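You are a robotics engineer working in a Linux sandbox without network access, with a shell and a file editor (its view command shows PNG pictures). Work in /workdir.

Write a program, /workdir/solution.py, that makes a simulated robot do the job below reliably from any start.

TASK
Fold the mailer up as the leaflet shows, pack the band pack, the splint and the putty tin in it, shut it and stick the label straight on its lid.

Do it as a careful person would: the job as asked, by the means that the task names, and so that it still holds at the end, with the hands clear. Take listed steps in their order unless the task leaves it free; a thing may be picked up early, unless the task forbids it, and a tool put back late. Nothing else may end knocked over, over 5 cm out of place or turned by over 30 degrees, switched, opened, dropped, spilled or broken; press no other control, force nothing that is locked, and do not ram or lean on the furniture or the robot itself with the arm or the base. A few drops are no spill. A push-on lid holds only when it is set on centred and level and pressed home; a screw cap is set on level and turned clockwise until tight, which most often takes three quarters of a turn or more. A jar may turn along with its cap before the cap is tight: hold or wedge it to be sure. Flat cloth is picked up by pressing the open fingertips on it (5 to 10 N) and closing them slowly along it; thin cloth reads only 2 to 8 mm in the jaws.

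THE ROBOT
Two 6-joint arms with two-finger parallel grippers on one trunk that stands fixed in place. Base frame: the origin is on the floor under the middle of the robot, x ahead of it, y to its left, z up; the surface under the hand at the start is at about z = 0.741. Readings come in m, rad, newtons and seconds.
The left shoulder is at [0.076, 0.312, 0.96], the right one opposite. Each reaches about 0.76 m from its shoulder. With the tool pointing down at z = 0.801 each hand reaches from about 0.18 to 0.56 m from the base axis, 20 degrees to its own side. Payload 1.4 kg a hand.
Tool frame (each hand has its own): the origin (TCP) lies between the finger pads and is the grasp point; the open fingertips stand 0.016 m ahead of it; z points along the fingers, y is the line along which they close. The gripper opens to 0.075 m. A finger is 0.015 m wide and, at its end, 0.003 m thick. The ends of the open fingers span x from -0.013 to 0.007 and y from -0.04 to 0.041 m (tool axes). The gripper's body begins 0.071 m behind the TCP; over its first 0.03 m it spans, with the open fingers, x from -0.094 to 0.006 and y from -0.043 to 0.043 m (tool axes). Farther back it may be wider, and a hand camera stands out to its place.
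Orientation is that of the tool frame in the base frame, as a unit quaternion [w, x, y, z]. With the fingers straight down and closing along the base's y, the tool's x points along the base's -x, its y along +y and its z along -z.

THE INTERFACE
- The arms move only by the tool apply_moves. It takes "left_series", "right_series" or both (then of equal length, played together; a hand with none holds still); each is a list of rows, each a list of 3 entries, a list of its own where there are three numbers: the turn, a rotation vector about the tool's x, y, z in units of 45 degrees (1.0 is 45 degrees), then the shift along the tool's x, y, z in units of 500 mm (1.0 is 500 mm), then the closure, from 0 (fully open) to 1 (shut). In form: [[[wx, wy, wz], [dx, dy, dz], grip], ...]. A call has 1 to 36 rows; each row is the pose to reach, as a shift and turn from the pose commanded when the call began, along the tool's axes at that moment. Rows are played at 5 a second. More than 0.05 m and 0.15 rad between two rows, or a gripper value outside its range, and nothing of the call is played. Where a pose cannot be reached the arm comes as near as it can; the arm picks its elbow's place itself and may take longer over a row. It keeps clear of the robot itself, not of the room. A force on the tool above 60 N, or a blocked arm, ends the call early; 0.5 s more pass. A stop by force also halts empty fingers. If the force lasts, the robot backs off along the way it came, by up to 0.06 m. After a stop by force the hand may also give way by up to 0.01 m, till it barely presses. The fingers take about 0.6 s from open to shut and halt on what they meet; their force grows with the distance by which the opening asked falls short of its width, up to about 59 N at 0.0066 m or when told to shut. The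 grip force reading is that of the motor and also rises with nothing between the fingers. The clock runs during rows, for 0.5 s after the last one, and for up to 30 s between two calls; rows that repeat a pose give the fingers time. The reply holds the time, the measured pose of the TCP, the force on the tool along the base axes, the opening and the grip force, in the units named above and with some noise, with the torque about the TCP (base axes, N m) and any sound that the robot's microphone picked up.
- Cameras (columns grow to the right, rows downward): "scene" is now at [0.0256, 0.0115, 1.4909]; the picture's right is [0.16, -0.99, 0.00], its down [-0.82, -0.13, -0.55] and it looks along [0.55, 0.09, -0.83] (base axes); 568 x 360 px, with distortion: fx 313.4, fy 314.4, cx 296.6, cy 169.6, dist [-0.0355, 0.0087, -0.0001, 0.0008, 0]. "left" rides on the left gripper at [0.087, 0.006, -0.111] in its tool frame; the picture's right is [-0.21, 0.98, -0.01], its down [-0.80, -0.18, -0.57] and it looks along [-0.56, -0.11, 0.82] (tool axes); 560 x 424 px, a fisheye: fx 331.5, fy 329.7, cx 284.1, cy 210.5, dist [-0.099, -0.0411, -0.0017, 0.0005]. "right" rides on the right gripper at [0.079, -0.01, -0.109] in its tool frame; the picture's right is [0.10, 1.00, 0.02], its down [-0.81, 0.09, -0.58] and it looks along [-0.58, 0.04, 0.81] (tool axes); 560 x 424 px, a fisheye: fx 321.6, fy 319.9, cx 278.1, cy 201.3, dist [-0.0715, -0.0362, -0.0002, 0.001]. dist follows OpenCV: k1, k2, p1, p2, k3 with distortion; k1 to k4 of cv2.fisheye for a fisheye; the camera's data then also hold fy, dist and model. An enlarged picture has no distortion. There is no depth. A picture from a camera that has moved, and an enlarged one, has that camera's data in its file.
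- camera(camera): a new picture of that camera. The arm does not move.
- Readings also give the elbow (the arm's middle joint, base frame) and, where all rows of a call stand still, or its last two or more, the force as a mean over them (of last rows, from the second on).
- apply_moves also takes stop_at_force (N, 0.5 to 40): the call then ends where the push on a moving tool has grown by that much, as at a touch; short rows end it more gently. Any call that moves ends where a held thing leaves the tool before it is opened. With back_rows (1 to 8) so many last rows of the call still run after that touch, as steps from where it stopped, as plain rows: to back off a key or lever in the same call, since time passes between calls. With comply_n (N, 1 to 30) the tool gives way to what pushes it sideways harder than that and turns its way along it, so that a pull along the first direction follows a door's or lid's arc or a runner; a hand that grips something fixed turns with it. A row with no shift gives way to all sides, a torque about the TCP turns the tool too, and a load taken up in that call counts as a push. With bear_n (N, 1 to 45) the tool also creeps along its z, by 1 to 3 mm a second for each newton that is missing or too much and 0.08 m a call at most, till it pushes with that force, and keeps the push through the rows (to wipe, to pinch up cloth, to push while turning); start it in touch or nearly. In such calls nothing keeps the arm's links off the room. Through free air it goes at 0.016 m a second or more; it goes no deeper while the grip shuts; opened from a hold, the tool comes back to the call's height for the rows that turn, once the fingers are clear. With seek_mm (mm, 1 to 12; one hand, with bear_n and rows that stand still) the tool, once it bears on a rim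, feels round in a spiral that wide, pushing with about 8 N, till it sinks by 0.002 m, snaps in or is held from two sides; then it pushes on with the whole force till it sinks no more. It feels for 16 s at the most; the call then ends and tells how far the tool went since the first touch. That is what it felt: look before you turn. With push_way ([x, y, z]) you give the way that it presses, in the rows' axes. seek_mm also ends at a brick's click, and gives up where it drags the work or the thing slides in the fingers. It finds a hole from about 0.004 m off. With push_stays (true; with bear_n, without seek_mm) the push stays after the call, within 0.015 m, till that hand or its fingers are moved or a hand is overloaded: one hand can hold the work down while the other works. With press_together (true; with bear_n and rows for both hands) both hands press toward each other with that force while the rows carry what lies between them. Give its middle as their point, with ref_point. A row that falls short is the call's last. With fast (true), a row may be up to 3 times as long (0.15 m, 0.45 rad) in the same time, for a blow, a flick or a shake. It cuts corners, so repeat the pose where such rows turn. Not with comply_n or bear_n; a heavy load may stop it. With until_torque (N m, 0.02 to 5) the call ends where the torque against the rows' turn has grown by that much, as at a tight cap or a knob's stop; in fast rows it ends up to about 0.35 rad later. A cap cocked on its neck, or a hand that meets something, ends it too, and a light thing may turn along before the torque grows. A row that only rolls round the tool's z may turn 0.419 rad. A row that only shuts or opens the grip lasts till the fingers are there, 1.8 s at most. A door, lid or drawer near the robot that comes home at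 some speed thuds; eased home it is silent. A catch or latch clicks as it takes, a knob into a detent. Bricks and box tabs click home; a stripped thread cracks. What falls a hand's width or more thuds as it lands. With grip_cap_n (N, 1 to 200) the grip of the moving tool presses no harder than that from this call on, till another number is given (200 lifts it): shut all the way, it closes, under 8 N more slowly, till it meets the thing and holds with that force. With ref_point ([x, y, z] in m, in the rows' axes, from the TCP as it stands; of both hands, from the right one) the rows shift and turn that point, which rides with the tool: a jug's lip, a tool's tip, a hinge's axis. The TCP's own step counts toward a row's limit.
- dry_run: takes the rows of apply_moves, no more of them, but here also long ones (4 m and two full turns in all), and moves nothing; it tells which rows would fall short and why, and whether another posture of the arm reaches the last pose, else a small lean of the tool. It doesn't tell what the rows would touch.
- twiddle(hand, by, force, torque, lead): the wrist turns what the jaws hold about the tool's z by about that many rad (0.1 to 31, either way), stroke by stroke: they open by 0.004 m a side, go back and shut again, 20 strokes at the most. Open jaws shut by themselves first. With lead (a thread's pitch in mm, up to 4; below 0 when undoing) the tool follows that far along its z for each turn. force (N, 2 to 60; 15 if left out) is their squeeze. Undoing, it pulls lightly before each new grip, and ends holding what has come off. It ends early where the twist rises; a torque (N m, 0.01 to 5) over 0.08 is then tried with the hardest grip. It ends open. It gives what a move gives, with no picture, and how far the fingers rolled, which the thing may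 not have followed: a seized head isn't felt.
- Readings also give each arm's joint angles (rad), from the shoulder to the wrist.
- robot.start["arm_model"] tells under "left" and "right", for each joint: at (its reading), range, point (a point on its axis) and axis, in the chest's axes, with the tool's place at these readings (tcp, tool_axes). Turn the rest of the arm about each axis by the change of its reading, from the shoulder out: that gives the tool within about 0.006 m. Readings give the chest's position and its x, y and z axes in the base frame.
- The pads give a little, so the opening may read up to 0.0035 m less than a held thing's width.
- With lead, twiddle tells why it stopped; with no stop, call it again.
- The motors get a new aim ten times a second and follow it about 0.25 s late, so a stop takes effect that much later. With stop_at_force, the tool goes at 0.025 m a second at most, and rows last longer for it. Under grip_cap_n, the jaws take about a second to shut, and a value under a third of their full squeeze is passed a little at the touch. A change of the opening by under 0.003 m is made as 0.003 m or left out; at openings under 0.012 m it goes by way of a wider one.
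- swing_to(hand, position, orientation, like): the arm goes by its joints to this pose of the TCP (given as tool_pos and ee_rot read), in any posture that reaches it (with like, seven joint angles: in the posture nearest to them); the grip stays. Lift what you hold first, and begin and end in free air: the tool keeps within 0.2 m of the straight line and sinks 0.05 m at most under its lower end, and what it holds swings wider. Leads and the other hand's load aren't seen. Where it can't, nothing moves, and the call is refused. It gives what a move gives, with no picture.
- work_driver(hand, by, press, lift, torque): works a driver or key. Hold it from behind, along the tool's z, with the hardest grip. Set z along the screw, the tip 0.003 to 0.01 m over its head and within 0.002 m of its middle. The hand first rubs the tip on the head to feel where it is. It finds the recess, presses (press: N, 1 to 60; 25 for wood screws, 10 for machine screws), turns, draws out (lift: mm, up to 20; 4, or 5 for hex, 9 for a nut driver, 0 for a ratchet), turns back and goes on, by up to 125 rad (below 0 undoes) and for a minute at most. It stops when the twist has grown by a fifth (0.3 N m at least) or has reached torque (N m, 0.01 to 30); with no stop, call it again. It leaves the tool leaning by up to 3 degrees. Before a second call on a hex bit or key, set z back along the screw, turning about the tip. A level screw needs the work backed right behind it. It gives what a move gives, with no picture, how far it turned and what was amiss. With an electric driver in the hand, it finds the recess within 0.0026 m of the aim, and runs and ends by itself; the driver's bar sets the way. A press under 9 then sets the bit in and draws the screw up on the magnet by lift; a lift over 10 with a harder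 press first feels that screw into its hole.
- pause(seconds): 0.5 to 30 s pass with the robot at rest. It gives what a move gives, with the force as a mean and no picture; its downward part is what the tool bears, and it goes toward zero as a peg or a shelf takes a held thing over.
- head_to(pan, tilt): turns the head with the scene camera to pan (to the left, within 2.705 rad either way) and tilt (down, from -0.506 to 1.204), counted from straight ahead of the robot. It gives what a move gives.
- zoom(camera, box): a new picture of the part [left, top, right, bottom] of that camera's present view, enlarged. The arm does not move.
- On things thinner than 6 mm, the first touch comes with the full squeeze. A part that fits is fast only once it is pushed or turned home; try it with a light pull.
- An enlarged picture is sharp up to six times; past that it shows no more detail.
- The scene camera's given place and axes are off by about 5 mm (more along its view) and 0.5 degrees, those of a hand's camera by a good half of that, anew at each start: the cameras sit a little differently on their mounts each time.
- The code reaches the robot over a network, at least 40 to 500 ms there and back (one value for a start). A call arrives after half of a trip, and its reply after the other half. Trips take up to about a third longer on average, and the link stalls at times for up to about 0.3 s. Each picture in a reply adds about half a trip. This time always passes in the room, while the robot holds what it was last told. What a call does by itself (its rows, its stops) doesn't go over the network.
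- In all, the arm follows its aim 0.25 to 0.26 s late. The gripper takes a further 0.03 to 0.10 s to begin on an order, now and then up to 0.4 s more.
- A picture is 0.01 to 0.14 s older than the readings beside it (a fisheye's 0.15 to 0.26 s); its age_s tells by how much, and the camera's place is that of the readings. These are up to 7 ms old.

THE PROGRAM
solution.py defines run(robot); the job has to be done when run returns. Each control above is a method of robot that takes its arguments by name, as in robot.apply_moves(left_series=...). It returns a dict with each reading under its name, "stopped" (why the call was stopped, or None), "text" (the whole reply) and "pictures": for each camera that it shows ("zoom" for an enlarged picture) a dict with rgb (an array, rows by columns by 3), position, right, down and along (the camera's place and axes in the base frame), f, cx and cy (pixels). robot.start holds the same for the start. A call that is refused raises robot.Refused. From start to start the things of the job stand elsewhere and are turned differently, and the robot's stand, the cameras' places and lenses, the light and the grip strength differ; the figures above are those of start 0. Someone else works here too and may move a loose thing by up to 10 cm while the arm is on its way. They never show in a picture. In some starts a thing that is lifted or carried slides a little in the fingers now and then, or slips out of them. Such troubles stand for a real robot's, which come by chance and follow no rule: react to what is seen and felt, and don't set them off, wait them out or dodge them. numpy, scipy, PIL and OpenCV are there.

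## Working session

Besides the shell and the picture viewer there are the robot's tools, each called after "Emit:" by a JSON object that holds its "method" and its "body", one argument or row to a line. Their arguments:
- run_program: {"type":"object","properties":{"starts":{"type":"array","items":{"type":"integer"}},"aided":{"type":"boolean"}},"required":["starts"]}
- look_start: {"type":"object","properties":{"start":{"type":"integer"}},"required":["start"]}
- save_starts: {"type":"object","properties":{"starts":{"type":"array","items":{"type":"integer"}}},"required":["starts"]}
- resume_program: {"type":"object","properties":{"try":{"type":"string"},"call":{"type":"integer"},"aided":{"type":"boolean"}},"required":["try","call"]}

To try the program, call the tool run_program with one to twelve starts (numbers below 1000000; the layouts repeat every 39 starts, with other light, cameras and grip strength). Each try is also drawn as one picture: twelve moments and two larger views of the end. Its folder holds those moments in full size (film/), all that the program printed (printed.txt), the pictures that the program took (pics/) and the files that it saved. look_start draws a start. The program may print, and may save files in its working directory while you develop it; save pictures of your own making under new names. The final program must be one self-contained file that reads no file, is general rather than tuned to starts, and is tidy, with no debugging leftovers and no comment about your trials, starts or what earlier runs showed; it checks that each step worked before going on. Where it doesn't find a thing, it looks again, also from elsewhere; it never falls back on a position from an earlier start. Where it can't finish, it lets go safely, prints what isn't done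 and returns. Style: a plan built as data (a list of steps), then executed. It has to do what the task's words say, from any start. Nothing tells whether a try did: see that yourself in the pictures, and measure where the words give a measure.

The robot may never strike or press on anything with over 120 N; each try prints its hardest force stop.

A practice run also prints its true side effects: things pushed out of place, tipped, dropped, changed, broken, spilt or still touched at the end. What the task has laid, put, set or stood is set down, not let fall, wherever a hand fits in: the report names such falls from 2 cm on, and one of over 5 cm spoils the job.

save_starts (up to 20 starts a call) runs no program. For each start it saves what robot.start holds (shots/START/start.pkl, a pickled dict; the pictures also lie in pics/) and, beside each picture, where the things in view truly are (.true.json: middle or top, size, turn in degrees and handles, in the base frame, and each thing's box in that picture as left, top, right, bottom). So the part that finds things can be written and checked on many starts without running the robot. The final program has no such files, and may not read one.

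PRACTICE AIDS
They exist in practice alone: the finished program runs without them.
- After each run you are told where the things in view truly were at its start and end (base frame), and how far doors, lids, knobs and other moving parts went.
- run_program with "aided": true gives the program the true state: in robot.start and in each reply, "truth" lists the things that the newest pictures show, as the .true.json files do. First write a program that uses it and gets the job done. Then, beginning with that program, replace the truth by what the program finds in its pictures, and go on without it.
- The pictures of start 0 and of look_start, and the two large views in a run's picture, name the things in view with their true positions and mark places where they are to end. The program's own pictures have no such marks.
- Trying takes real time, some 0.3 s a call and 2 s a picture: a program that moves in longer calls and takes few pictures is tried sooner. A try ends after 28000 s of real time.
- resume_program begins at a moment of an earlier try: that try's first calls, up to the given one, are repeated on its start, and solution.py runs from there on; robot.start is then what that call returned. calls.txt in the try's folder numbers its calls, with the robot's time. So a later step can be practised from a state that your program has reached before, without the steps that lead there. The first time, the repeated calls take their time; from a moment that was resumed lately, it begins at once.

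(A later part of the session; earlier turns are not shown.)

View /workdir/runs/181_start2017/film.png

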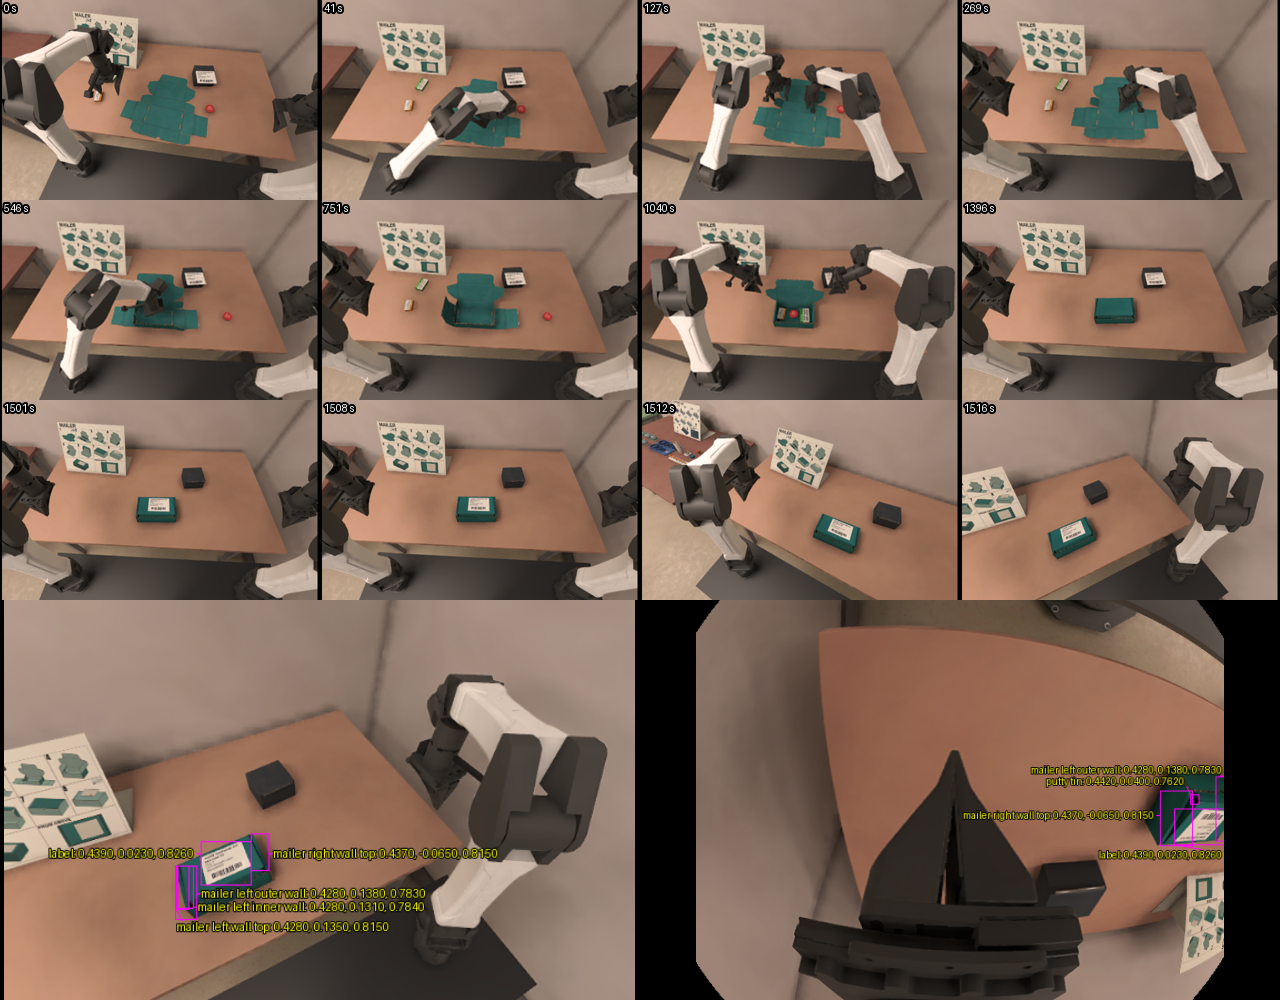

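```bash
cd /workdir && sed -n '/STEP.*pack the band/,/STEP.*shut the lid/p' runs/181_start2017/log.txt | grep -E "STEP|ITEM|CARRY|DRAG|>>|SEEN" | cut -c1-150; echo ======; sed -n '/STEP.*pack the band/,$p' runs/181_start2012/log.txt | grep -vE "SEEN|why" | cut -c1-150 | head -60; grep -n CARRY runs/181_start2012/log.txt | head -3; echo =====; for s in 2040 2050 2013 2014 2015 2016 2018 2019 2020 2021; do echo $s $(grep -E "ITEM (band|splint)" runs/181_start$s/log.txt | sed -E 's/.*ITEM (b|s).*size(\[[^]]*\]) in (.*)/\1\2\3/' | awk -F'[][ ]+' '($5<90&&$5>-90&&$6<50&&$6>-50)' | tr '\n' ';') "carries: $(grep -c 'CARRY band' runs/181_start$s/log.txt) $(grep -c 'CARRY splint' runs/181_start$s/log.txt)"; done
```

```text
STEP [935s #402] pack the band pack (0) cpu 111
  CARRY band pack [607 388 755] 164 to [403 -12 764] 180
  SEEN [968s] [398 40 755] -90  c[95] 0s |
  ITEM band pack [402 -10 758] 0  size[82 49 19] in [50 4 3] 91
  SEEN [968s] [398 40 755] -90  c[94] 0s |
STEP [968s #425] pack the splint (0) cpu 112
  CARRY splint [450 423 755] 8 to [403 98 763] -0
  SEEN [999s] [398 40 755] -90  c[95] 0s |
  ITEM splint [407 97 758] 0  size[66 39 17] in [-57 9 3] 90
  SEEN [999s] [398 40 755] -90  c[94] 0s |
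STEP [999s #448] pack the putty tin (0) cpu 114
  CARRY putty tin [415 -358 755] -1 to [406 46 758] -0
  SEEN [1030s] [398 40 755] -90  c[95] 0s |
  ITEM putty tin [409 45 758] -7  size[47 47 17] in [-5 11 3] 83
  SEEN [1030s] [398 40 755] -90  c[95] 0s |
STEP [1030s #469] bend the lid's wings (0) cpu 115
  SEEN [1067s] [396 40 755] -90  c[95] 1s | Lw=50 Rw=51
STEP [1067s #481] bend the tuck flap (0) cpu 117
  SEEN [1114s] [398 40 755] -90  c[95] 0s | tuck=43 Lw=49 Rw=50
STEP [1114s #499] fold the tuck flap (0) cpu 119
  SEEN [1159s] [401 40 755] -90  c[95] 1s | tuck=70 Lw=49 Rw=51
STEP [1159s #515] fold the left wing (0) cpu 122
  SEEN [1205s] [403 37 755] -91  c[95] 1s | tuck=70 Lw=83 Rw=51
STEP [1205s #534] fold the right wing (0) cpu 123
  SEEN [1247s] [404 37 755] -90  c[95] 1s | tuck=71 Lw=83 Rw=86
STEP [1247s #550] shut the lid (0) cpu 125
======
STEP [1192s #496] pack the band pack (0) cpu 158
  CARRY band pack [413 -354 742] -178 to [440 -400 742] -180
STEP [1219s #516] pack the band pack (1) cpu 159
  ITEM band pack [440 -393 742] -177  size[81 48 19] in [438 27 0] -87
   >> [1236s] stopped in row 2 (right hand): the held thing left the tool; the commanded pose is now the measured one  begin>travel>follow
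PRINT Could not pack the band pack: the band pack is not between the fingers @set_aside>carry>feel.
STEP [1248s #539] pack the band pack (2) cpu 160
  ITEM band pack [440 -434 742] 6  size[81 48 19] in [478 27 0] 96
  CARRY band pack [440 -434 742] 6 to [440 -364 742] 90
STEP [1280s #560] pack the band pack (3) cpu 162
  ITEM band pack [438 -358 742] 86  size[81 48 19] in [402 24 0] 177
  CARRY band pack [438 -358 742] 86 to [440 -408 742] -0
STEP [1312s #581] pack the band pack (4) cpu 164
  ITEM band pack [431 -401 742] 4  size[81 48 19] in [446 18 0] 95
  CARRY band pack [431 -401 742] 4 to [444 -352 742] -90
STEP [1345s #603] pack the band pack (5) cpu 165
  ITEM band pack [443 -344 742] 85  size[82 48 19] in [389 30 0] 176
  DRAG 3 to [356 6 742] -88, got to [356 6 742] -88
  CARRY band pack [444 -344 742] 85 to [440 -396 742] 90
STEP [1399s #636] pack the band pack (6) cpu 169
  DRAG 3 to [398 52 742] -91, got to [398 52 742] -91
  CARRY band pack [439 -396 742] 86 to [440 -344 742] 90
STEP [1452s #668] pack the band pack (7) cpu 172
  DRAG 4 to [395 -35 742] -86, got to [395 -35 742] -86
  CARRY band pack [439 -343 742] 86 to [440 -428 742] 60
STEP [1506s #698] pack the band pack (8) cpu 176
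  ITEM band pack [433 -426 742] 59  size[83 49 19] in [395 11 0] 145
  DRAG 4 to [405 69 742] -96, got to [405 69 742] -96
  CARRY band pack [433 -426 742] 59 to [440 -364 742] 0
END [1558s #729] real 3205 cpu 179
PRINT Not done: pack the band pack; pack the splint; pack the putty tin; bend the lid's wings; bend the tuck flap; fold the tuck flap; fold the left w
33:  CARRY band pack [321 -210 742] 90 to [416 -360 742] -0
156:  CARRY band pack [413 -354 742] -178 to [440 -400 742] -180
165:  CARRY band pack [440 -434 742] 6 to [440 -364 742] 90
=====
2040 b[79 47 18][-52 3 3] 89;s[67 40 17][52 9 3] 98; carries: 2 1
2050 b[77 46 18][-52 5 3] 90;s[77 46 20][51 4 3] 91; carries: 1 2
2013 b[81 48 18][-53 9 3] 90;s[69 41 18][56 -1 3] 90; carries: 3 1
2014 b[80 48 18][51 5 3] 91;s[65 39 17][-57 -3 3] 90; carries: 1 1
2015 b[78 46 18][53 5 3] 91;s[72 42 18][-56 4 3] 90; carries: 2 1
2016 b[78 47 18][54 5 3] 90;s[68 40 17][-56 -1 3] 87; carries: 2 1
2018 b[78 46 18][52 2 3] 90;s[71 42 18][-56 8 3] 90; carries: 2 1
2019 b[76 45 17][52 -0 3] 91;s[64 38 16][-56 8 3] 90; carries: 1 2
2020 b[81 48 18][-54 5 3] 90;s[77 46 20][54 3 3] 91; carries: 1 2
2021 b[76 45 17][-54 5 3] 90;s[76 45 19][52 4 3] 91; carries: 2 3
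```

```bash
cd /workdir && sed -n '/^class Stand/,$p' src/slide.py | sed -n '/^class Stand/,/^def /p;/^def best_place/,$p'; grep -n "def find_item" -A32 src/look.py; grep -n "def has_moved" -A22 src/look.py
```

```text
class Stand:
    """Where the mailer should lie for a step. Spots are (x, y, radius) in its frame, in mm."""

    ahead: float = None  # of the robot; with none, the mailer stays where it is
    bare: tuple = ()  # spots where the fingers need the bare table
    hidden: tuple = ()  # spots where nothing to be packed should be left
    yaw: float = -90


def carried_along(bench, stop, frames):
def best_place(bench, stand, action, content):
    """The mailer's pose nearest to a stand's at which an action can be planned; content favours the present one."""
    here = np.array([*bench.mailer[:2, 3], yaw_of(bench.mailer)])
    scales = np.array([0.025, 0.06, 8 * DEG])
    wanted = np.array([stand.ahead, 0.04, stand.yaw * DEG]) + scales * bench.whim[0] * (1.5, 1, 0.5)
    grid = np.meshgrid(np.arange(-3, 6, 0.25), np.arange(-2, 4.5, 0.25), np.arange(-3, 3.1, 0.5))
    offsets = np.vstack([wrap(here - wanted) / scales, np.stack(grid, -1).reshape(-1, 3)])
    x, y, yaw = (wanted + offsets * scales).T
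    places = level(x, y, bench.mailer[2, 3], yaw)
    far = from_fixtures(bench)
    spare = np.minimum(far[cells(apply(places, outline_of(bench)))].min(1) - 0.005,
                       bench.inland(apply(places, PANELS["floor"][3])).min(1))
    for spot in np.array(stand.bare) * MM:
        points = apply(places, spot * (1, 1, 0))
        spare = np.minimum.reduce([spare, far[cells(points)] - spot[2], bench.inland(points) - 0.012])
    costs = np.sum(offsets ** 2, 1) + np.maximum(0, 0.022 - spare) / 0.002
    costs[(spare <= 0.008) | (x <= 0.305)] = np.inf
    costs[0] = np.sum(offsets[0] ** 2) if spare[0] > 0 else np.inf
    ranks = np.sqrt(costs)
    ranks[0] -= content
    for _ in range(30):
        k = np.argmin(ranks)
        if np.isfinite(ranks[k]) and bench.rehearse(action, places[k]):
            return places[k] if k else bench.mailer
        ranks[np.linalg.norm(offsets - offsets[k], axis=1) < 0.9] = np.inf
    raise Trouble("there is no place for the mailer where the hands have room")


def frames_through(bench, stations, counts):
    """Poses of the mailer along stations (x and y of its hub, its yaw), with so many steps between each two."""
    changes = np.diff(stations, axis=-2)
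    legs = [stations[..., k, None, :] + changes[..., k, None, :] * np.arange(1, count + 1)[:, None] / count
            for k, count in enumerate(counts) if count]
    x, y, yaw = np.moveaxis(np.concatenate([stations[..., :1, :], *legs], -2), -1, 0)
    return level(x, y, bench.mailer[2, 3], yaw) @ pose(None, -HUB)


def cells_swept(bench, frames):
    return cells(apply(frames.reshape(-1, 4, 4), outline_of(bench)).reshape(*frames.shape[:-2], -1, 3))


def way_to(bench, goal):
    """Poses that take the mailer to a goal on the table, clear of the fixtures and past few loose things."""
    start, end = (np.append(apply(T, HUB)[:2], yaw_of(T)) for T in (bench.mailer, goal))
    turn = wrap(end[2] - start[2])
    vias = [start[:2], end[:2], *GRID[75:145:7, 160:280:8, :2].reshape(-1, 2)]
    stations = np.array([[start, (*via, start[2] + a * turn), (*via, start[2] + b * turn), (*end[:2], start[2] + turn)]
                         for via in vias for a, b in ((1, 1), (0, 1), (0.5, 0.5), (0, 0))])
    legs = np.linalg.norm(np.diff(stations, axis=1) * (1, 1, 0.17), axis=2)
    counts = 6, 10, 6
    frames = frames_through(bench, stations, counts)
    swept = cells_swept(bench, frames)
    steps = np.repeat(legs / counts, counts, 1)
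    lag = np.clip(start[2] - np.unwrap(yaw_of(frames)), -8 * DEG, 8 * DEG)  # the card trails a turn of its handle
    pivot = PANELS[handle_of(bench)][3].mean(0)
    trailing = frames @ level(*pivot, lag) @ pose(None, -pivot)
    crowding = np.interp(from_fixtures(bench), (0.008, 0.016, 0.035), (8, 1, 0))
    crowded = crowding[swept].sum(2) + 0.5 * crowding[cells_swept(bench, trailing)].sum(2)
    costs = np.sum(steps * (1 + crowded[:, 1:]), 1) + 0.01 * (legs > 0).sum(1)
    costs += 20 * np.maximum(0, 0.09 - bench.inland(stations).min(1))
    costs += 4 * (1 - within_reach(bench, frames[:, 1::2]).mean(1))
    costs += sum(0.1 * (distances(bench.things[name])[swept].min((1, 2)) < 0.012) for name in loose_items(bench))
    k = np.argmin(costs)
    return frames_through(bench, stations[k], np.ceil(legs[k] / 0.04 - 0.01).astype(int))


def spot_points(place, spots, scale=1.0):
    rings = np.vstack([share * rim_of((2, 2, 0), True)[0][::4] for share in (0.3, 0.65, 1)])
    return [apply(place, ((x, y, 0) + scale * radius * rings) * MM) for x, y, radius in spots]


def hindering(bench, action):
    """The fewest loose things without which an action can be planned."""
    loose = loose_items(bench)
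    choices = (names for count in range(len(loose) + 1) for names in combinations(loose, count))
    return next((names for names in choices if bench.rehearse(action, bench.mailer, set(loose) - set(names))), ())


def bring_to(bench, attempt, stand, action):
    """Moves the mailer to the best place for an action, after taking loose things out of its way."""
    if bench.angles != bench.seen:
        find_mailer(bench)
    for round_ in range(14):
        glance_at_items(bench)
        movable = stand.ahead and bench.angles["lid"] < LOWERED
        goal = best_place(bench, stand, action, 1.2 + 0.1 * round_) if movable else bench.mailer
        frames = [goal] if goal is bench.mailer else way_to(bench, goal)
        needed = spot_points(frames[-1], stand.bare, 0.6 + 0.25 * attempt) + spot_points(frames[-1], stand.hidden)
        if len(frames) > 1:
            needed += [apply(blend(A, B, np.array([0.5, 1])), outline_of(bench)).reshape(-1, 3)
                       for A, B in zip(frames, frames[1:])]
        from_needed, from_card = distances(*needed), distances(apply(bench.mailer, outline_of(bench)))
        in_the_way = [name for name in loose_items(bench) if from_needed[cells(bench.things[name])].min()
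                      < min(0.012, from_card[cells(bench.things[name])].min())]
        if len(frames) == 1:
            in_the_way += hindering(bench, action)
        if not in_the_way and len(frames) == 1:
            return
        with bench.trying("make room"):
            if in_the_way:
                set_aside(bench, min(in_the_way, key=lambda name: bench.items[name].place[0, 3]), frames[-1], needed)
            else:
                drag(bench, frames)
        find_mailer(bench)
116:def find_item(bench, name):
117-    eyes, height = bench.eyes, bench.mailer[2, 3]
118-
119-    def spots():
120-        if name in bench.items:
121-            yield bench.items[name].place[:3, 3]
122-        yield from spot_item(eyes.overview(), name, height)
123-        for y in (0.33, -0.33):
124-            yield from spot_item(eyes.close_up(np.array([0.45, y, height]), 0.37, 0.3), name, height)
125-
126-    eyes.search(name, lambda: next(filter(None, (item_near(bench, name, spot) for spot in spots())), None))
127-
128-
129-def glance_at_items(bench):
130-    for name in loose_items(bench):
131-        with contextlib.suppress(Trouble):
132-            find_item(bench, name)
133-
134-
135-def hand_view(bench, hand):
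136-    bench.rig.wait()
137-    arm, view = bench.arms[hand], View(bench.rig.robot.camera(camera=hand)["pictures"][hand])
138-    view.pose = arm.at @ arm.camera_mount()
139-    return view
140-
141-
142-def has_moved(bench, hand, name):
143-    """Whether the camera of a hand above a thing shows its print only somewhere else, which is then noted."""
144-    item = bench.items[name]
145-    spots = spot_item(hand_view(bench, hand), name, item.place[2, 3])
146-    offsets = [apply(inverse(item.place), spot) * (1, 1, 0) for spot in spots]
147-    if not offsets or any(np.all(np.abs(offset) < item.size / 2 + 8 * MM) for offset in offsets):
148-        return False
142:def has_moved(bench, hand, name):
143-    """Whether the camera of a hand above a thing shows its print only somewhere else, which is then noted."""
144-    item = bench.items[name]
145-    spots = spot_item(hand_view(bench, hand), name, item.place[2, 3])
146-    offsets = [apply(inverse(item.place), spot) * (1, 1, 0) for spot in spots]
147-    if not offsets or any(np.all(np.abs(offset) < item.size / 2 + 8 * MM) for offset in offsets):
148-        return False
149-    bench.put(name, replace(item, place=item.place @ pose(None, min(offsets, key=np.linalg.norm))))
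150-    return True
151-
152-
153-def find_label(bench):
154-    def find():
155-        guess = spot_label(bench.eyes.overview(), bench.mailer[2, 3], bench.table_hue)
156-        return None if guess is None else fit_label(bench.eyes.close_up(guess[:3, 3], 0.12, 0.1), guess)
157-
158-    bench.label = bench.eyes.search("label", find)
159-    bench.things["feeder"] = box_points(bench.label @ FEEDER_FOOT, FEEDER)
160-    bench.things["glue"] = box_points(bench.label @ pose(None, (0, -0.04, -0.03)), np.array([0.15, 0.05, 0.045]))
161-
162-
163-def survey(bench, attempt):
164-    """Finds all that is on the table."""
```

```bash
cd /workdir && (sh p.sh <<'E'
b=rsnap('181_start2012','pack the band',0)
S.log=lambda *a:print(*a)
print(pstr(b.mailer),{k:round(v) for k,v in b.angles.items() if 'wing' in k or k in('lid','tuck')})
name='band pack'
for places in seats(b,name):
    st=carrying(b,name,places,7,92)
    try: print(b.plan('right',st).cost)
    except Trouble as e:
        print(e); k=int(re.search(r'stop (\d+)',str(e))[1]); why(b,'right',st[k])
E
) ; python3 - <<'E'
import glob,cv2,numpy as np,re
R='/workdir/runs/181_start2017'
L=[l.split() for l in open(R+'/calls.txt') if l[0].isdigit()]
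Z=[int(l[0]) for l in L if l[3]=='zoom'];F=sorted(glob.glob(R+'/pics/*zoom.png'),key=lambda f:int(f.split('/')[-1].split('_')[0]))
print(len(Z),len(F))
ims=[]
for c in (469,481,499,515,534,550,561,572):
    k=max(i for i,z in enumerate(Z) if z<=c);a=cv2.imread(F[k]);h,w=a.shape[:2];a=cv2.resize(a[int(h*.15):int(h*.95),int(w*.22):int(w*.78)],(340,320));cv2.putText(a,str(Z[k]),(5,20),0,.7,(255,255,255),2);ims.append(a)
cv2.imwrite('/workdir/tmp/m.png',np.vstack([np.hstack(ims[:4]),np.hstack(ims[4:])]))
E
cat src/shut.py
```

```text
[419 45 742] -91 {'lid': 11, 'tuck': 2, 'left wing': -3, 'right wing': -8}
why: reach 7 of 22
  why z [2 6 -7] x [1 -7 -6] table/trunk 46 other 81 {'front': 5}
the right hand has no room at stop 5 of its stroke @plan>plan_stroke
why: reach 7 of 22
  why z [2 6 -7] x [1 -7 -6] table/trunk 46 other 81 {'front': 5}
why: reach 7 of 22
  why z [-2 6 -7] x [-1 -7 -6] table/trunk 46 other 82 {'front': 5}
the right hand has no room at stop 5 of its stroke @plan>plan_stroke
why: reach 7 of 22
  why z [-2 6 -7] x [-1 -7 -6] table/trunk 46 other 82 {'front': 5}
125 125


# ---------------------------------------------------------------- shutting the lid

SHUT = {"lid": 90, "tuck": 92, "left wing": 92, "right wing": 92, "front": 90, "back": 90}
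LID_TOP = np.array([0, 0, 65]) * MM


def flap_spot(hand, flap, radius):
    """A place of the flat blank (mm) on a flap of the lid, so far from its crease."""
    return (SIDE[hand] * 20, 244 + radius) if flap == "tuck" else (SIDE[hand] * (92.2 + radius), 186)


def flap_bending(hand, flap, angles, over, rest, press):
    """Stops that take a flap of the standing lid by its faces, bend it over and let it go where it should rest."""
    s, now = SIDE[hand], angles[flap]
    skews, (radius, clear) = np.arange(20, 71, 10), (24, 88) if flap == "tuck" else (20, 65)

    def stop(angle, opening=0, back=0):
        grasp = astride(flap, *flap_spot(hand, flap, radius), {**angles, flap: angle}, [angle], 270 - s * skews,
                        closure=closure_for(opening), force=(0, 0, 0 if opening else -press), speed=0.08)
        return replace(grasp, poses=grasp.poses @ pose(None, -back * MM * EZ),
                       costs=np.tile((skews / 30 - 1.6) ** 2, 2))

    return ([stop(now, 40, min(clear, 72)), stop(now, 40), stop(now)]
            + [stop(angle) for angle in np.linspace(now, over, 6)[1:]]
            + [stop((over + rest) / 2), stop(rest), stop(rest, 40), stop(rest, 40, 5), stop(rest, 40, clear)])


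def flap_nipping(hand, flap, angles, over, rest, push):
    """Stops that roll a bent flap over with one finger and nip it against the lid. A push on the tuck tips the lid."""
    lid, now = folded(angles)["lid"][:3, :3], angles[flap]
    inward, out = lid[:, 2], lid @ np.cross(EZ, PANELS[flap][2])
    radius, tip = (42, np.clip(18 - angles["lid"], 6, 14)) if flap == "tuck" else (38, 0)

    def stop(angle, slack, off=0):
        then = {**angles, flap: angle}
        place = folded({**then, "lid": angles["lid"] + np.clip(min(angle - slack, 0.55 * (112 - angle)), 0, tip)})[flap]
        point = apply(place, np.array([*flap_spot(hand, flap, radius), 0]) * MM) / MM + off * out
        opening = radius * math.sin(max(angle, 90) * DEG) + np.interp(angle, (110, 135, 170), (16, 7, 2))
        like = both(near(2, -out, 70), near(1, inward, np.interp(angle, (90, 150), (30, 17)), True))
        share = np.interp(angle, (now, now + 40, 130, 170), (0, 1, 0.8, 0))
        return touch(point, -place[:3, 2], like, inward, angles=then, closure=closure_for(opening), speed=0.04,
                     without=(flap, "lid"), force=-push * share * out)

    way = [stop(now, now, 22)] + [stop(angle, now) for angle in np.linspace(now, over, 7)]
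    return way + eased([stop(rest, rest, 30)] + [stop(angle, rest) for angle in np.linspace(rest, over - 3, 4)])


def work_flaps(bench, *strokes):
    strokes = [bench.begin(stroke) for stroke in strokes]
    for part, dwell in ((slice(2), 0.5), (slice(2, -5), 6), (slice(-5, -2), 0.5)):
        bench.play(*(stroke[part] for stroke in strokes))
        bench.rig.wait(dwell)
    bench.play(*(stroke[-2:] for stroke in strokes))
    for stroke in strokes:
        flap = stroke.stops[-1].without[0]
        bench.angles[flap] = stroke.stops[-1].angles[flap]


def bend_wings(bench, attempt):
    """Bends both wings at once: their twists on the box then cancel."""
    strokes = [bench.plan(hand, flap_bending(hand, f"{hand} wing", bench.angles, 90, 48, 2)) for hand in HANDS]
    work_flaps(bench, *strokes)


def work_flap(bench, stroke):
    clamp_front(bench, stroke)
    work_flaps(bench, stroke)


def flatten_wing(bench, attempt, hand):
    """A wing that has got bent forward would catch the side wall as it rolls in."""
    stroke = bench.plan(hand, flap_bending(hand, f"{hand} wing", bench.angles, -27, 0, 0))
    hold_tray(bench, stroke)
    work_flaps(bench, stroke)


def work_tuck(bench, stops_for):
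    """Works the tuck flap with the hand that does it more easily, while the other holds the tray."""
    found = []
    for hand in HANDS:
        with contextlib.suppress(Trouble):
            stroke = bench.plan(hand, stops_for(hand))
            front_grasp(bench, stroke)
            found.append(stroke)
    if not found:
        raise Trouble("neither hand has reach and room at the tuck flap")
    work_flap(bench, min(found, key=lambda stroke: stroke.cost))


def bend_tuck(bench, attempt):
    work_tuck(bench, lambda hand: flap_bending(hand, "tuck", bench.angles, 86, 45, 3))


def fold_tuck(bench, attempt):
    work_tuck(bench, lambda hand: flap_nipping(hand, "tuck", bench.angles, 122 + 3 * attempt, 66, 5))


def fold_wing(bench, attempt, hand):
    over = min(151 + 6 * attempt, 166)
    work_flap(bench, bench.plan(hand, flap_nipping(hand, f"{hand} wing", bench.angles, over, 95, 3.2)))


def lid_lowering(hand, angles):
    """Stops that roll the tuck over with one finger, nip it toward the lid and lower it behind the front wall.

    That finger then swings up and out over the wall, while the other stays on the lid and presses it home.
    """
    def stop(lid, tuck, push=(0, 0), wider=0, upright=0, high=0):
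        then, lean = {**angles, "lid": lid, "tuck": tuck}, max(lid - 17, -12)
        places, across = folded(then), rot(EX * lean * DEG) @ EY
        opening = (3 + 39 * math.sin(max(tuck, 90) * DEG)) / math.cos((lid - lean) * DEG)
        point = apply(places["tuck"], np.array([*flap_spot(hand, "tuck", 39), 0]) * MM) / MM + high * EZ
        panel, finger, point = ("lid", EY, point + opening * across) if upright else ("tuck", -EY, point)
        turns, costs = leaning(-EY, lean - upright, (0,))
        return touch(point, -places[panel][:3, 2], lambda _: costs, finger, turns, angles=then, speed=0.05,
                     closure=closure_for(opening + wider), force=places["lid"][:3, :3] @ (0, -push[0], push[1]),
                     without=LID_PANELS + ("front",))

    lid, tuck = angles["lid"], angles["tuck"]
    tipped = lid + np.clip(0.45 * (90 - tuck), 5, 14)  # under the finger; much more, and the box would slide away
    rolling = zip((lid, tipped, tipped, (tipped + 9) / 2), np.linspace(tuck, 114, 4), (12, 9, 6, 0))
    return ([stop(lid, tuck, wider=16, high=35)]
            + [stop(a, b, (min(4, (b - tuck) / 11), 0), wider) for a, b, wider in rolling]
            + [stop(angle, 124, (np.interp(angle, (20, 45, 70), (2.4, 0.9, 0.5)), min(2.2, (angle - lid) / 17)))
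               for angle in np.linspace(min(tipped + 4, 62), 72, 5)]
            + [stop(73, 122, (0.4, 2.5), 9, 28), stop(76, 122, (0.6, 3), 22, 50), stop(83, 122, (0.4, 4), 22, 57),
               stop(90, 122, (0, 5), 22, 64), stop(90, 122, (0, 12), 22, 64), stop(90, 122, (0, 0), 22, 64),
               stop(60, 122, (0, 0), 30, 34, 70)])


def lid_pressing(angles):
    """Stops that press the lid down by its fold with the shut fingertips."""
    def stop(angle, press=0.0, off=0):
        return on_panel("lid", -25, 228, {**angles, "lid": angle}, off, like=near(2, (0.2, 0.15, -1), 30),
                        force=-press * EZ, without=("lid", "tuck"), speed=0.05)

    now = min(angles["lid"], 84)
    return ([stop(now, off=35), stop(now)] + [stop(angle, 2.5) for angle in np.linspace(now, 90, 4)[1:]]
            + [stop(90, 11), stop(90), stop(90, off=95)])


def shut_lid(bench, attempt):
    """Where there is room, the right hand stands on the table behind the box, so that this cannot slide away."""
    plan_labelling(bench)  # once the lid is down, the box cannot be moved
    stroke = bench.plan("left", lid_lowering("left", bench.angles))
    with contextlib.suppress(Trouble):
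        bench.hold([(x, 74) for x in (15, 35, 55)], stroke, press=8, height=0, berth=0.02)
    bench.play(bench.begin(stroke)[:4])
    bench.settle(stroke[:5], 3)
    if bench.short_of(stroke[:5])[2] < -8 * MM:
        bench.play(stroke[3::-1])
        raise Trouble("the tuck flap has not come between the fingers")
    bench.play(stroke[5:10])
    bench.play(stroke[10:-2], extra=bench.settle(stroke[:10], 2, 1))
    bench.rig.wait(6)
    bench.play(stroke[-2:])
    bench.angles.update(lid=90, tuck=100)


def press_lid(bench, attempt):
    stroke = bench.plan("left", lid_pressing(bench.angles))
    bench.play(bench.begin(stroke)[:-2])
    bench.rig.wait(5 + 5 * attempt)
    bench.play(stroke[-2:])
```

View /workdir/tmp/m.png

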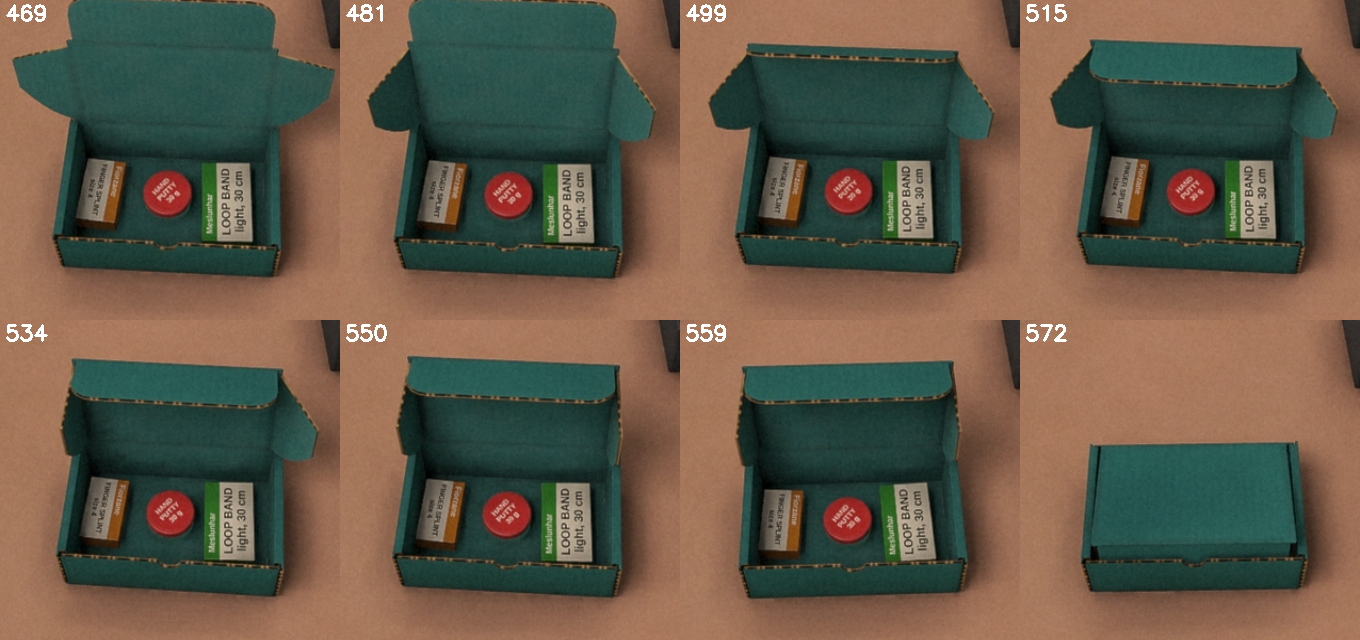

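```bash
cd /workdir && sh p.sh <<'E'
S.WHY[0]=0
name='band pack'
def table(b,hand,st):
    for k in (0,1,2,3,4,5,6,7,8):
        s=st[k];r=b.room(hand,s.angles,s.without,(PARKED[OTHER[hand]],1.));T=b.mailer@s.poses;ok=solve_arm(hand,T)[1]>.04
        g=np.where(ok,r.clearance(T,s.closure,True),-.099)
        print(k,np.array([g[s.grasps==t].max() for t in GRIP_TILTS])*1e3)
b=rsnap('181_start2012','pack the band',0)
print(GRIP_TILTS)
table(b,'right',carrying(b,name,seats(b,name)[1],7,92))
for k in (0,2,6,8):
    b=rsnap('181_start2012','pack the band',k);M=b.mailer
    print(k,pstr(M),pstr(b.items[name].place),{n:round(v) for n,v in b.angles.items() if 'wing' in n or n in('lid','tuck')})
    for dx,dy in ((0,0),(-.02,0),(-.04,0),(.03,0),(0,.06),(0,.12)):
        b.mailer=pose(None,(dx,dy,0))@M;o=[]
        for part in (slice(None),slice(3,None),slice(3)):
            try: o.append('%.0f'%b.plan('right',*(carrying(b,name,p,7,92)[part] for p in seats(b,name))).cost)
            except Trouble as e: o.append(str(e)[19:37])
        print('  ',dx,dy,o)
E
python3 - <<'E'
import glob,cv2,numpy as np,re
R='/workdir/runs/181_start2017'
L=[l.split() for l in open(R+'/calls.txt') if l[0].isdigit()]
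Z=[int(l[0]) for l in L if l[3]=='zoom'];F=sorted(glob.glob(R+'/pics/*zoom.png'),key=lambda f:int(f.split('/')[-1].split('_')[0]))
print([(z,f.split('/')[-1]) for z,f in zip(Z,F) if 440<z<472])
E
grep -n "def item_near" -A16 src/look.py; grep -n "^def touch" -A14 src/*.py
```

```text
[-24 -16  -8   0   8  16  24  32  40  48  56]
0 [86 101 114 127 123 108 95 84 76 66 43]
1 [26 41 54 67 66 64 61 57 40 19 -4]
2 [-99 133 146 140 123 108 95 84 76 71 68]
3 [-99 -99 -99 -99 -28 -21 -13 -10 -3 9 25]
4 [-99 -99 -99 -99 -40 -28 -26 -3 10 9 3]
5 [-99 -99 -99 -99 -35 -32 -28 -1 5 -3 -8]
6 [-99 -99 -99 -99 -35 -32 -28 -1 5 -3 -8]
7 [-99 -99 -99 -99 -40 -28 -26 -3 10 9 0]
8 [-99 -99 -99 -99 -29 -20 -12 -9 -1 10 25]
0 [419 45 742] -91 [413 -355 742] -178 {'lid': 11, 'tuck': 2, 'left wing': -3, 'right wing': -8}
   0 0 ['no room at stop 5 ', 'no room at stop 2 ', '1']
   -0.02 0 ['no room at stop 5 ', 'no room at stop 2 ', '1']
   -0.04 0 ['no room at stop 5 ', 'no room at stop 2 ', '1']
   0.03 0 ['no room at stop 5 ', 'no room at stop 2 ', '1']
   0 0.06 ['no room at stop 5 ', 'no room at stop 2 ', '1']
   0 0.12 ['no room at stop 5 ', 'no room at stop 2 ', '1']
2 [419 45 742] -91 [440 -444 742] -180 {'lid': 10, 'tuck': 3, 'left wing': -4, 'right wing': -8}
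   0 0 ['no room at stop 5 ', 'no room at stop 2 ', '0']
   -0.02 0 ['no room at stop 5 ', 'no room at stop 2 ', '0']
   -0.04 0 ['no room at stop 5 ', 'no room at stop 2 ', '0']
   0.03 0 ['no room at stop 5 ', 'no room at stop 2 ', '0']
   0 0.06 ['no room at stop 5 ', 'no room at stop 2 ', '0']
   0 0.12 ['no room at stop 5 ', 'no room at stop 2 ', '0']
6 [355 8 742] -88 [440 -396 742] 90 {'lid': 11, 'tuck': 3, 'left wing': -3, 'right wing': -8}
   0 0 ['no room at stop 5 ', 'no room at stop 2 ', '-8']
   -0.02 0 ['no room at stop 3 ', 'no room at stop 0 ', '-8']
   -0.04 0 ['no room at stop 3 ', 'no room at stop 0 ', '-8']
   0.03 0 ['no room at stop 5 ', 'no room at stop 2 ', '-8']
   0 0.06 ['no room at stop 5 ', 'no room at stop 2 ', '-8']
   0 0.12 ['no room at stop 5 ', 'no room at stop 2 ', '-8']
8 [392 -33 742] -86 [440 -428 742] 60 {'lid': 11, 'tuck': 2, 'left wing': -3, 'right wing': -8}
   0 0 ['no room at stop 5 ', 'no room at stop 2 ', '-5']
   -0.02 0 ['no room at stop 5 ', 'no room at stop 2 ', '-5']
   -0.04 0 ['no room at stop 5 ', 'no room at stop 2 ', '-5']
   0.03 0 ['no room at stop 5 ', 'no room at stop 2 ', '-5']
   0 0.06 ['no room at stop 5 ', 'no room at stop 2 ', '-5']
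   0 0.12 ['no room at stop 5 ', 'no room at stop 2 ', '-5']
[(446, '499_zoom.png'), (447, '500_zoom.png'), (448, '501_zoom.png'), (449, '502_zoom.png'), (467, '520_zoom.png'), (468, '521_zoom.png'), (469, '522_zoom.png')]
100:def item_near(bench, name, spot):
101-    """Measures a thing if it shows in a close view of a spot; else gives None."""
102-    height = bench.mailer[2, 3]
103-    for _ in range(2):
104-        view = bench.eyes.close_up(spot, 0.13, 0.1)
105-        spot = next(spot_item(view, name, height), None)
106-        if spot is None:
107-            break
108-        if view.inside(view.project(spot), 100):
109-            on_card = panel_at(apply(inverse(bench.mailer), spot)) == 0
110-            if item := fit_item(view, name, spot, height + CARD * on_card, bench.table_hue):
111-                bench.put(name, item)
112-            return item
113-    return None
114-
115-
116-def find_item(bench, name):
src/motion.py:180:def touch(point, normal=None, like=None, finger=None, turns=TURNS, **more):
src/motion.py-181-    """A stop with the fingertips at a point (mm), lying on a surface with this normal.
src/motion.py-182-
src/motion.py-183-    like gives each orientation a cost. Of open fingers, the one that lies toward finger is meant.
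src/motion.py-184-    """
src/motion.py-185-    costs = like(turns) if like else np.zeros(len(turns))
src/motion.py-186-    turns, costs = turns[np.isfinite(costs)], costs[np.isfinite(costs)]
src/motion.py-187-    place, thickness = np.asarray(point) * MM - turns @ TIP, 2.5 * MM
src/motion.py-188-    if finger is not None:
src/motion.py-189-        thickness /= 2
src/motion.py-190-        half = (1 - more["closure"]) * FULL_OPENING / 2 + thickness
src/motion.py-191-        place -= turns[:, :, 1] * (half * np.sign(turns[:, :, 1] @ finger))[:, None]
src/motion.py-192-    if normal is not None:
src/motion.py-193-        place += np.outer(np.abs(normal @ turns) @ [8 * MM, thickness, 0], normal)
src/motion.py-194-    return Stop(pose(turns, place), costs, **more)
```

```bash
cd /workdir && python3 - <<'E'
import sys;sys.path.insert(0,'/workdir/tools')
from ed import *
sub('pack.py','GRIP_TILTS = np.arange(-24, 57, 8)','GRIP_TILTS = np.arange(-24, 57, 4)',
'''def carrying(bench, name, places, spare, high):
    """Stops that lift a thing so high, set it down at one of the places and let go by so many mm."""
    (here, wide), width = free_grips(bench, name), bench.items[name].size[1] / MM
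    loose = min(75, width + spare)
    return [gripping(name, here, wide, 60), gripping(name, here, wide), gripping(name, here, width, high),
            gripping(name, places, width, high, swing=170), gripping(name, places, width, 24),
            gripping(name, places, width, speed=0.03, without=tuple(ITEMS)),
            gripping(name, places, loose, without=tuple(ITEMS)),
            gripping(name, places, loose, 24, speed=0.04), gripping(name, places, loose, 85)]
''','''def setting_down(bench, name, places, spare, high):
    """Stops that bring a thing down from so high to one of the places, let go by so many mm and rise again.

    The more the lid leans over the box, the farther in front they begin and end.
    """
    width = bench.items[name].size[1] / MM
    loose, before = min(75, width + spare), pose(None, -np.interp(bench.angles["lid"], (5, 15), (0, 0.018)) * EY)
    return [gripping(name, before @ places, width, high, swing=170), gripping(name, places, width, 24),
            gripping(name, places, width, speed=0.03, without=tuple(ITEMS)),
            gripping(name, places, loose, without=tuple(ITEMS)),
            gripping(name, places, loose, 24, speed=0.04), gripping(name, before @ places, loose, 85)]


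def carrying(bench, name, places, spare, high):
    """Stops that lift a thing so high and set it down at one of the places."""
    (here, wide), width = free_grips(bench, name), bench.items[name].size[1] / MM
    return [gripping(name, here, wide, 60), gripping(name, here, wide), gripping(name, here, width, high),
            *setting_down(bench, name, places, spare, high)]
''','''        stroke = plan_carrying(bench, name, seats(bench, name), 7, 92)
        if not stroke:
''','''        choices, hand = seats(bench, name), nearer_hands(bench.items[name].place)[0]
        stroke = plan_carrying(bench, name, choices, 7, 92)
        if not stroke:
            bench.plan(hand, *(setting_down(bench, name, places, 7, 92) for places in choices))  # else it is no help
''','''    if is_inside(bench, name):
        bench.achieved.add(name)
    return None
''','''    if is_inside(bench, name):
        glance_at(bench, [other for other in CARTONS if other in bench.achieved])
        bench.achieved.add(name)
    return None


def wing_room(bench, name):
    """How far (mm) a packed carton is from where the lid's wing comes down."""
    if name not in bench.achieved:
        return 0
    item = bench.items[name]
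    return 91 - np.abs(apply(inverse(bench.mailer) @ item.place, rim_of(item.size)[0])[:, 0]).max() / MM


def drawing_in(bench, name):
    """Stops that draw a packed carton away from the side wall, with the shut fingertips on its top."""
    item = bench.items[name]
    top = apply(inverse(bench.mailer) @ item.place, item.size * EZ) / MM
    way = -np.sign(top[0]) * (16 - wing_room(bench, name)) * EX
    return [touch(top + share * way + high * EZ, EZ, near(2, (0, 0.5, -1), 25), force=-press * EZ,
                  without=tuple(ITEMS), speed=0.04, swing=5)
            for share, high, press in ((0, 65, 0), (0, 8, 0), (0, 0, 4), (1, 0, 4), (1, 8, 0), (1, 65, 0))]


def draw_in(bench, attempt, name):
    hand = "left" if (inverse(bench.mailer) @ bench.items[name].place)[0, 3] < 0 else "right"
    stroke = bench.plan(hand, drawing_in(bench, name))
    with contextlib.suppress(Trouble):
        clamp_front(bench, stroke)
    bench.play(bench.begin(stroke))
    bench.step_back()
    find_mailer(bench)
    glance_at(bench, CARTONS)
''')
sub('look.py','''def glance_at_items(bench):
    for name in loose_items(bench):
''','''def glance_at(bench, names):
    for name in names:
''')
sub('slide.py','glance_at_items(bench)','glance_at(bench, loose_items(bench))')
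sub('plan.py','''    Step("bend the lid's wings",''','''    *[Step(f"draw the {name} clear of the lid's wing", partial(draw_in, name=name), partial(wing_room, name=name),
           5, -20, AS_IT_LIES) for name in CARTONS],
    Step("bend the lid's wings",''')
E
grep -n "glance_at_items\|^TIN\|^ITEMS\|CARTONS =" -A1 src/*.py; grep -n "^def front_grasp" -A32 src/*.py | cut -d- -f3-; grep STEP runs/181_start2017/log.txt | head -5; cat tools/res.py
```

```text
src/survey.py:13:ITEMS = {"band pack": ((81, 48, 18.5), (105, 143, 0.5), (94, 143)),
src/survey.py-14-         "splint": ((71, 42, 18), (30, 78, 0.68), (30, 88)),
--
src/survey.py:16:TIN = "putty tin"
src/survey.py-17-LABEL = np.array([110, 92, 0]) * MM
src/fold.py:322:def front_grasp(bench, stroke):
    """A pose astride the front wall for the hand that a stroke leaves free."""
    hand, angles = OTHER[stroke.hand], bench.angles
    grasps = [astride("front", SIDE[hand] * x, -96, angles, [angles["front"]],
                      90 + SIDE[hand] * np.arange(0, lean + 1, 10))
              for x, lean in ((0, 50), (20, 50), (40, 50), (50, 40), (60, 30), (20, 60), (0, 60))]
    return bench.holding_pose(hand, either(pinching(grasps)), [stroke], 18)


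def clamp_front(bench, stroke):
    """Holds the tray down by its front wall, for the other hand's stroke."""
    bench.clamp(OTHER[stroke.hand], front_grasp(bench, stroke), 18)


def hold_tray(bench, stroke):
    """Holds the tray down by its floor, or where there is no room for that, by its front wall."""
    try:
        bench.hold([(-SIDE[stroke.hand] * x, y) for x in (45, 25, 5) for y in (0, 25, -20)], stroke, press=12)
    except Trouble:
        clamp_front(bench, stroke)


def stand_walls(bench):
    """Draws sagging front and back walls upright by their ears, which else stand too high for the side walls."""
    sagging = [wall for wall in ("front", "back") if bench.angles[wall] < 84.5 and "left side" not in bench.achieved]
    for wall in sagging:
        stroke = bench.plan("right", ear_pressing(f"right {wall} ear", bench.angles))
        hold_tray(bench, stroke)
        bench.play(bench.begin(stroke)[:-2])
        bench.rig.wait(3)
        bench.play(stroke[-2:])
        bench.angles[wall] = 86
    if sagging:
STEP [0s #0] find the things (0) cpu 1
STEP [5s #15] gauge the left hand (0) cpu 2
STEP [60s #47] gauge the right hand (0) cpu 4
STEP [108s #79] prise up an ear (0) cpu 6
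STEP [140s #92] raise the ear as a handle (0) cpu 9
import sys,pickle,zlib,base64,glob
d=glob.glob(f'/workdir/runs/{sys.argv[1]}')[0];S=pickle.load(open(d+'/snaps.pkl','rb'));s=[s for s in S if s['call']==int(sys.argv[2])][0]
print(f"BLOB={base64.b64encode(zlib.compress(pickle.dumps(s)))!r}")
print('''def run(robot):
    b=resumed(robot,BLOB)
    try: go(b)
    except Trouble as e: log('Trouble',e)
    except Exception: log('CRASH',traceback.format_exc()[-700:])
''')
```

```bash
cd /workdir && python3 - <<'E'
import sys;sys.path.insert(0,'/workdir/tools')
from ed import *
sub('look.py','''def glance_at(bench, names):
    for name in names:
''','''def glance_into_box(bench):
    for name in CARTONS:
        if name in bench.achieved:
            item_near(bench, name, bench.items[name].place[:3, 3])


def glance_at_items(bench):
    for name in loose_items(bench):
''')
sub('slide.py','glance_at(bench, loose_items(bench))','glance_at_items(bench)')
sub('pack.py','glance_at(bench, [other for other in CARTONS if other in bench.achieved])','glance_into_box(bench)','glance_at(bench, CARTONS)','glance_into_box(bench)',
'''            bench.plan(hand, *(setting_down(bench, name, places, 7, 92) for places in choices))  # else it is no help
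''','''            bench.plan(hand, *(setting_down(bench, name, places, 7, 92) for places in choices))
''','''def pack(bench, attempt, name):
''','''def pack(bench, attempt, name):
    """A thing that cannot be taken as it lies is laid elsewhere first, provided that the box has room for the hand."""
''')
sub('plan.py','5, -20, AS_IT_LIES','5, -math.inf, AS_IT_LIES')
sub('survey.py','TIN = "putty tin"','*CARTONS, TIN = ITEMS')
E
cat > exp/nud.py <<'E'

def go(b):
    find_mailer(b);n='splint';find_item(b,n)
    for k,(x,press) in enumerate(((-0.07,4),(None,2.5),(None,6))):
        if x:
            carry(b,n,plan_carrying(b,n,[turned(level(x,0.005,CARD,0),90)],14,40));b.step_back();b.achieved.add(n);glance_into_box(b)
        log('room',wing_room(b,n),pstr(inverse(b.mailer)@b.items[n].place))
        item=b.items[n];top=apply(inverse(b.mailer)@item.place,item.size*EZ)/MM
        st=[touch(top+s*14*EX+h*EZ,EZ,near(2,(0,.7,-1),15),force=-p*EZ,without=tuple(ITEMS),speed=.04,swing=5) for s,h,p in ((0,65,0),(0,8,0),(0,0,press),(1,0,press),(1,8,0),(1,65,0))]
        s=b.plan('left',st);log((inverse(b.mailer)@s.poses[2])[:3,:3].T.ravel()*9)
        b.play(b.begin(s));b.step_back();glance_into_box(b);log('after',press,pstr(inverse(b.mailer)@b.items[n].place),TRUTH['mailer']['centre'])
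E
sh r.sh 181_start2017 79 nud; cp solution.py tmp/nud_sol.py; sh p.sh <<'E'
S.WHY[0]=0
b=rsnap('181_start2012','pack the band',0);name='band pack'
for lid in (0,5,8,11,14,17,20):
    b.angles['lid']=lid;o=[]
    for name in ITEMS:
        s=plan_carrying(b,name,seats(b,name),7,92);o.append(s and '%.0f tilt %.0f'%(s.cost,math.degrees(math.asin((inverse(b.mailer)@s.poses[5])[1,2]))))
    print(lid,o)
for run in ('181_start2017','181_start2013'):
  b=rsnap(run,"bend the lid's",0)
  for name in CARTONS:
    print(name,b.angles['lid'],wing_room(b,name));i=b.items[name];sg=np.sign((inverse(b.mailer)@i.place)[0,3])
    b.put(name,replace(i,place=pose(None,b.mailer[:3,0]*sg*.014)@i.place));hand='left' if sg<0 else 'right'
    try:
        s=b.plan(hand,drawing_in(b,name));print(wing_room(b,name),s.cost,(inverse(b.mailer)@s.poses[2])[:3,:3].T.ravel()*9,apply(inverse(b.mailer)@s.poses[[2,3]],TIP).ravel()*1e3)
        print(apply(inverse(b.mailer)@front_grasp(b,s),TIP)*1e3)
    except Trouble as e: print(e)
E
```

```text
0 ['8 tilt 36', '16 tilt 32', '6 tilt 36']
5 ['11 tilt 40', '20 tilt 40', '7 tilt 40']
8 ['13 tilt 40', '22 tilt 40', '8 tilt 40']
11 ['15 tilt 44', '25 tilt 40', '11 tilt 40']
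14 ['18 tilt 44', '29 tilt 44', '12 tilt 44']
17 ['27 tilt 44', '38 tilt 44', '19 tilt 48']
20 [None, None, '26 tilt 48']
band pack -0.4595868105153818 16.15261132834941
2.1526113283494084 0.1304284368380227 [9 -2 -1 -2 -8 -4 0 4 -8] [64 4 24 50 4 24]
the left hand has no room at stop 0 of its stroke @front_grasp>holding_pose>plan_stroke
splint -0.4595868105153818 14.530429670622524
0.5304296706225102 1.1390853465538764 [-9 -2 -1 -2 8 4 0 4 -8] [-71 9 22 -55 9 22]
the right hand has no room at stop 0 of its stroke @front_grasp>holding_pose>plan_stroke
band pack -0.13054302764375222 13.715750018725828
-0.2842499812741721 0.5059004553900285 [-9 -2 -1 -2 8 4 -0 4 -8] [-67 9 23 -51 9 23]
the right hand has no room at stop 0 of its stroke @front_grasp>holding_pose>plan_stroke
splint -0.13054302764375222 14.475188705258873
0.4751887052588728 0.3022587116613547 [9 -0 0 0 -8 -4 -0 4 -8] [70 -1 22 54 -1 22]
the left hand has no room at stop 0 of its stroke @front_grasp>holding_pose>plan_stroke
```

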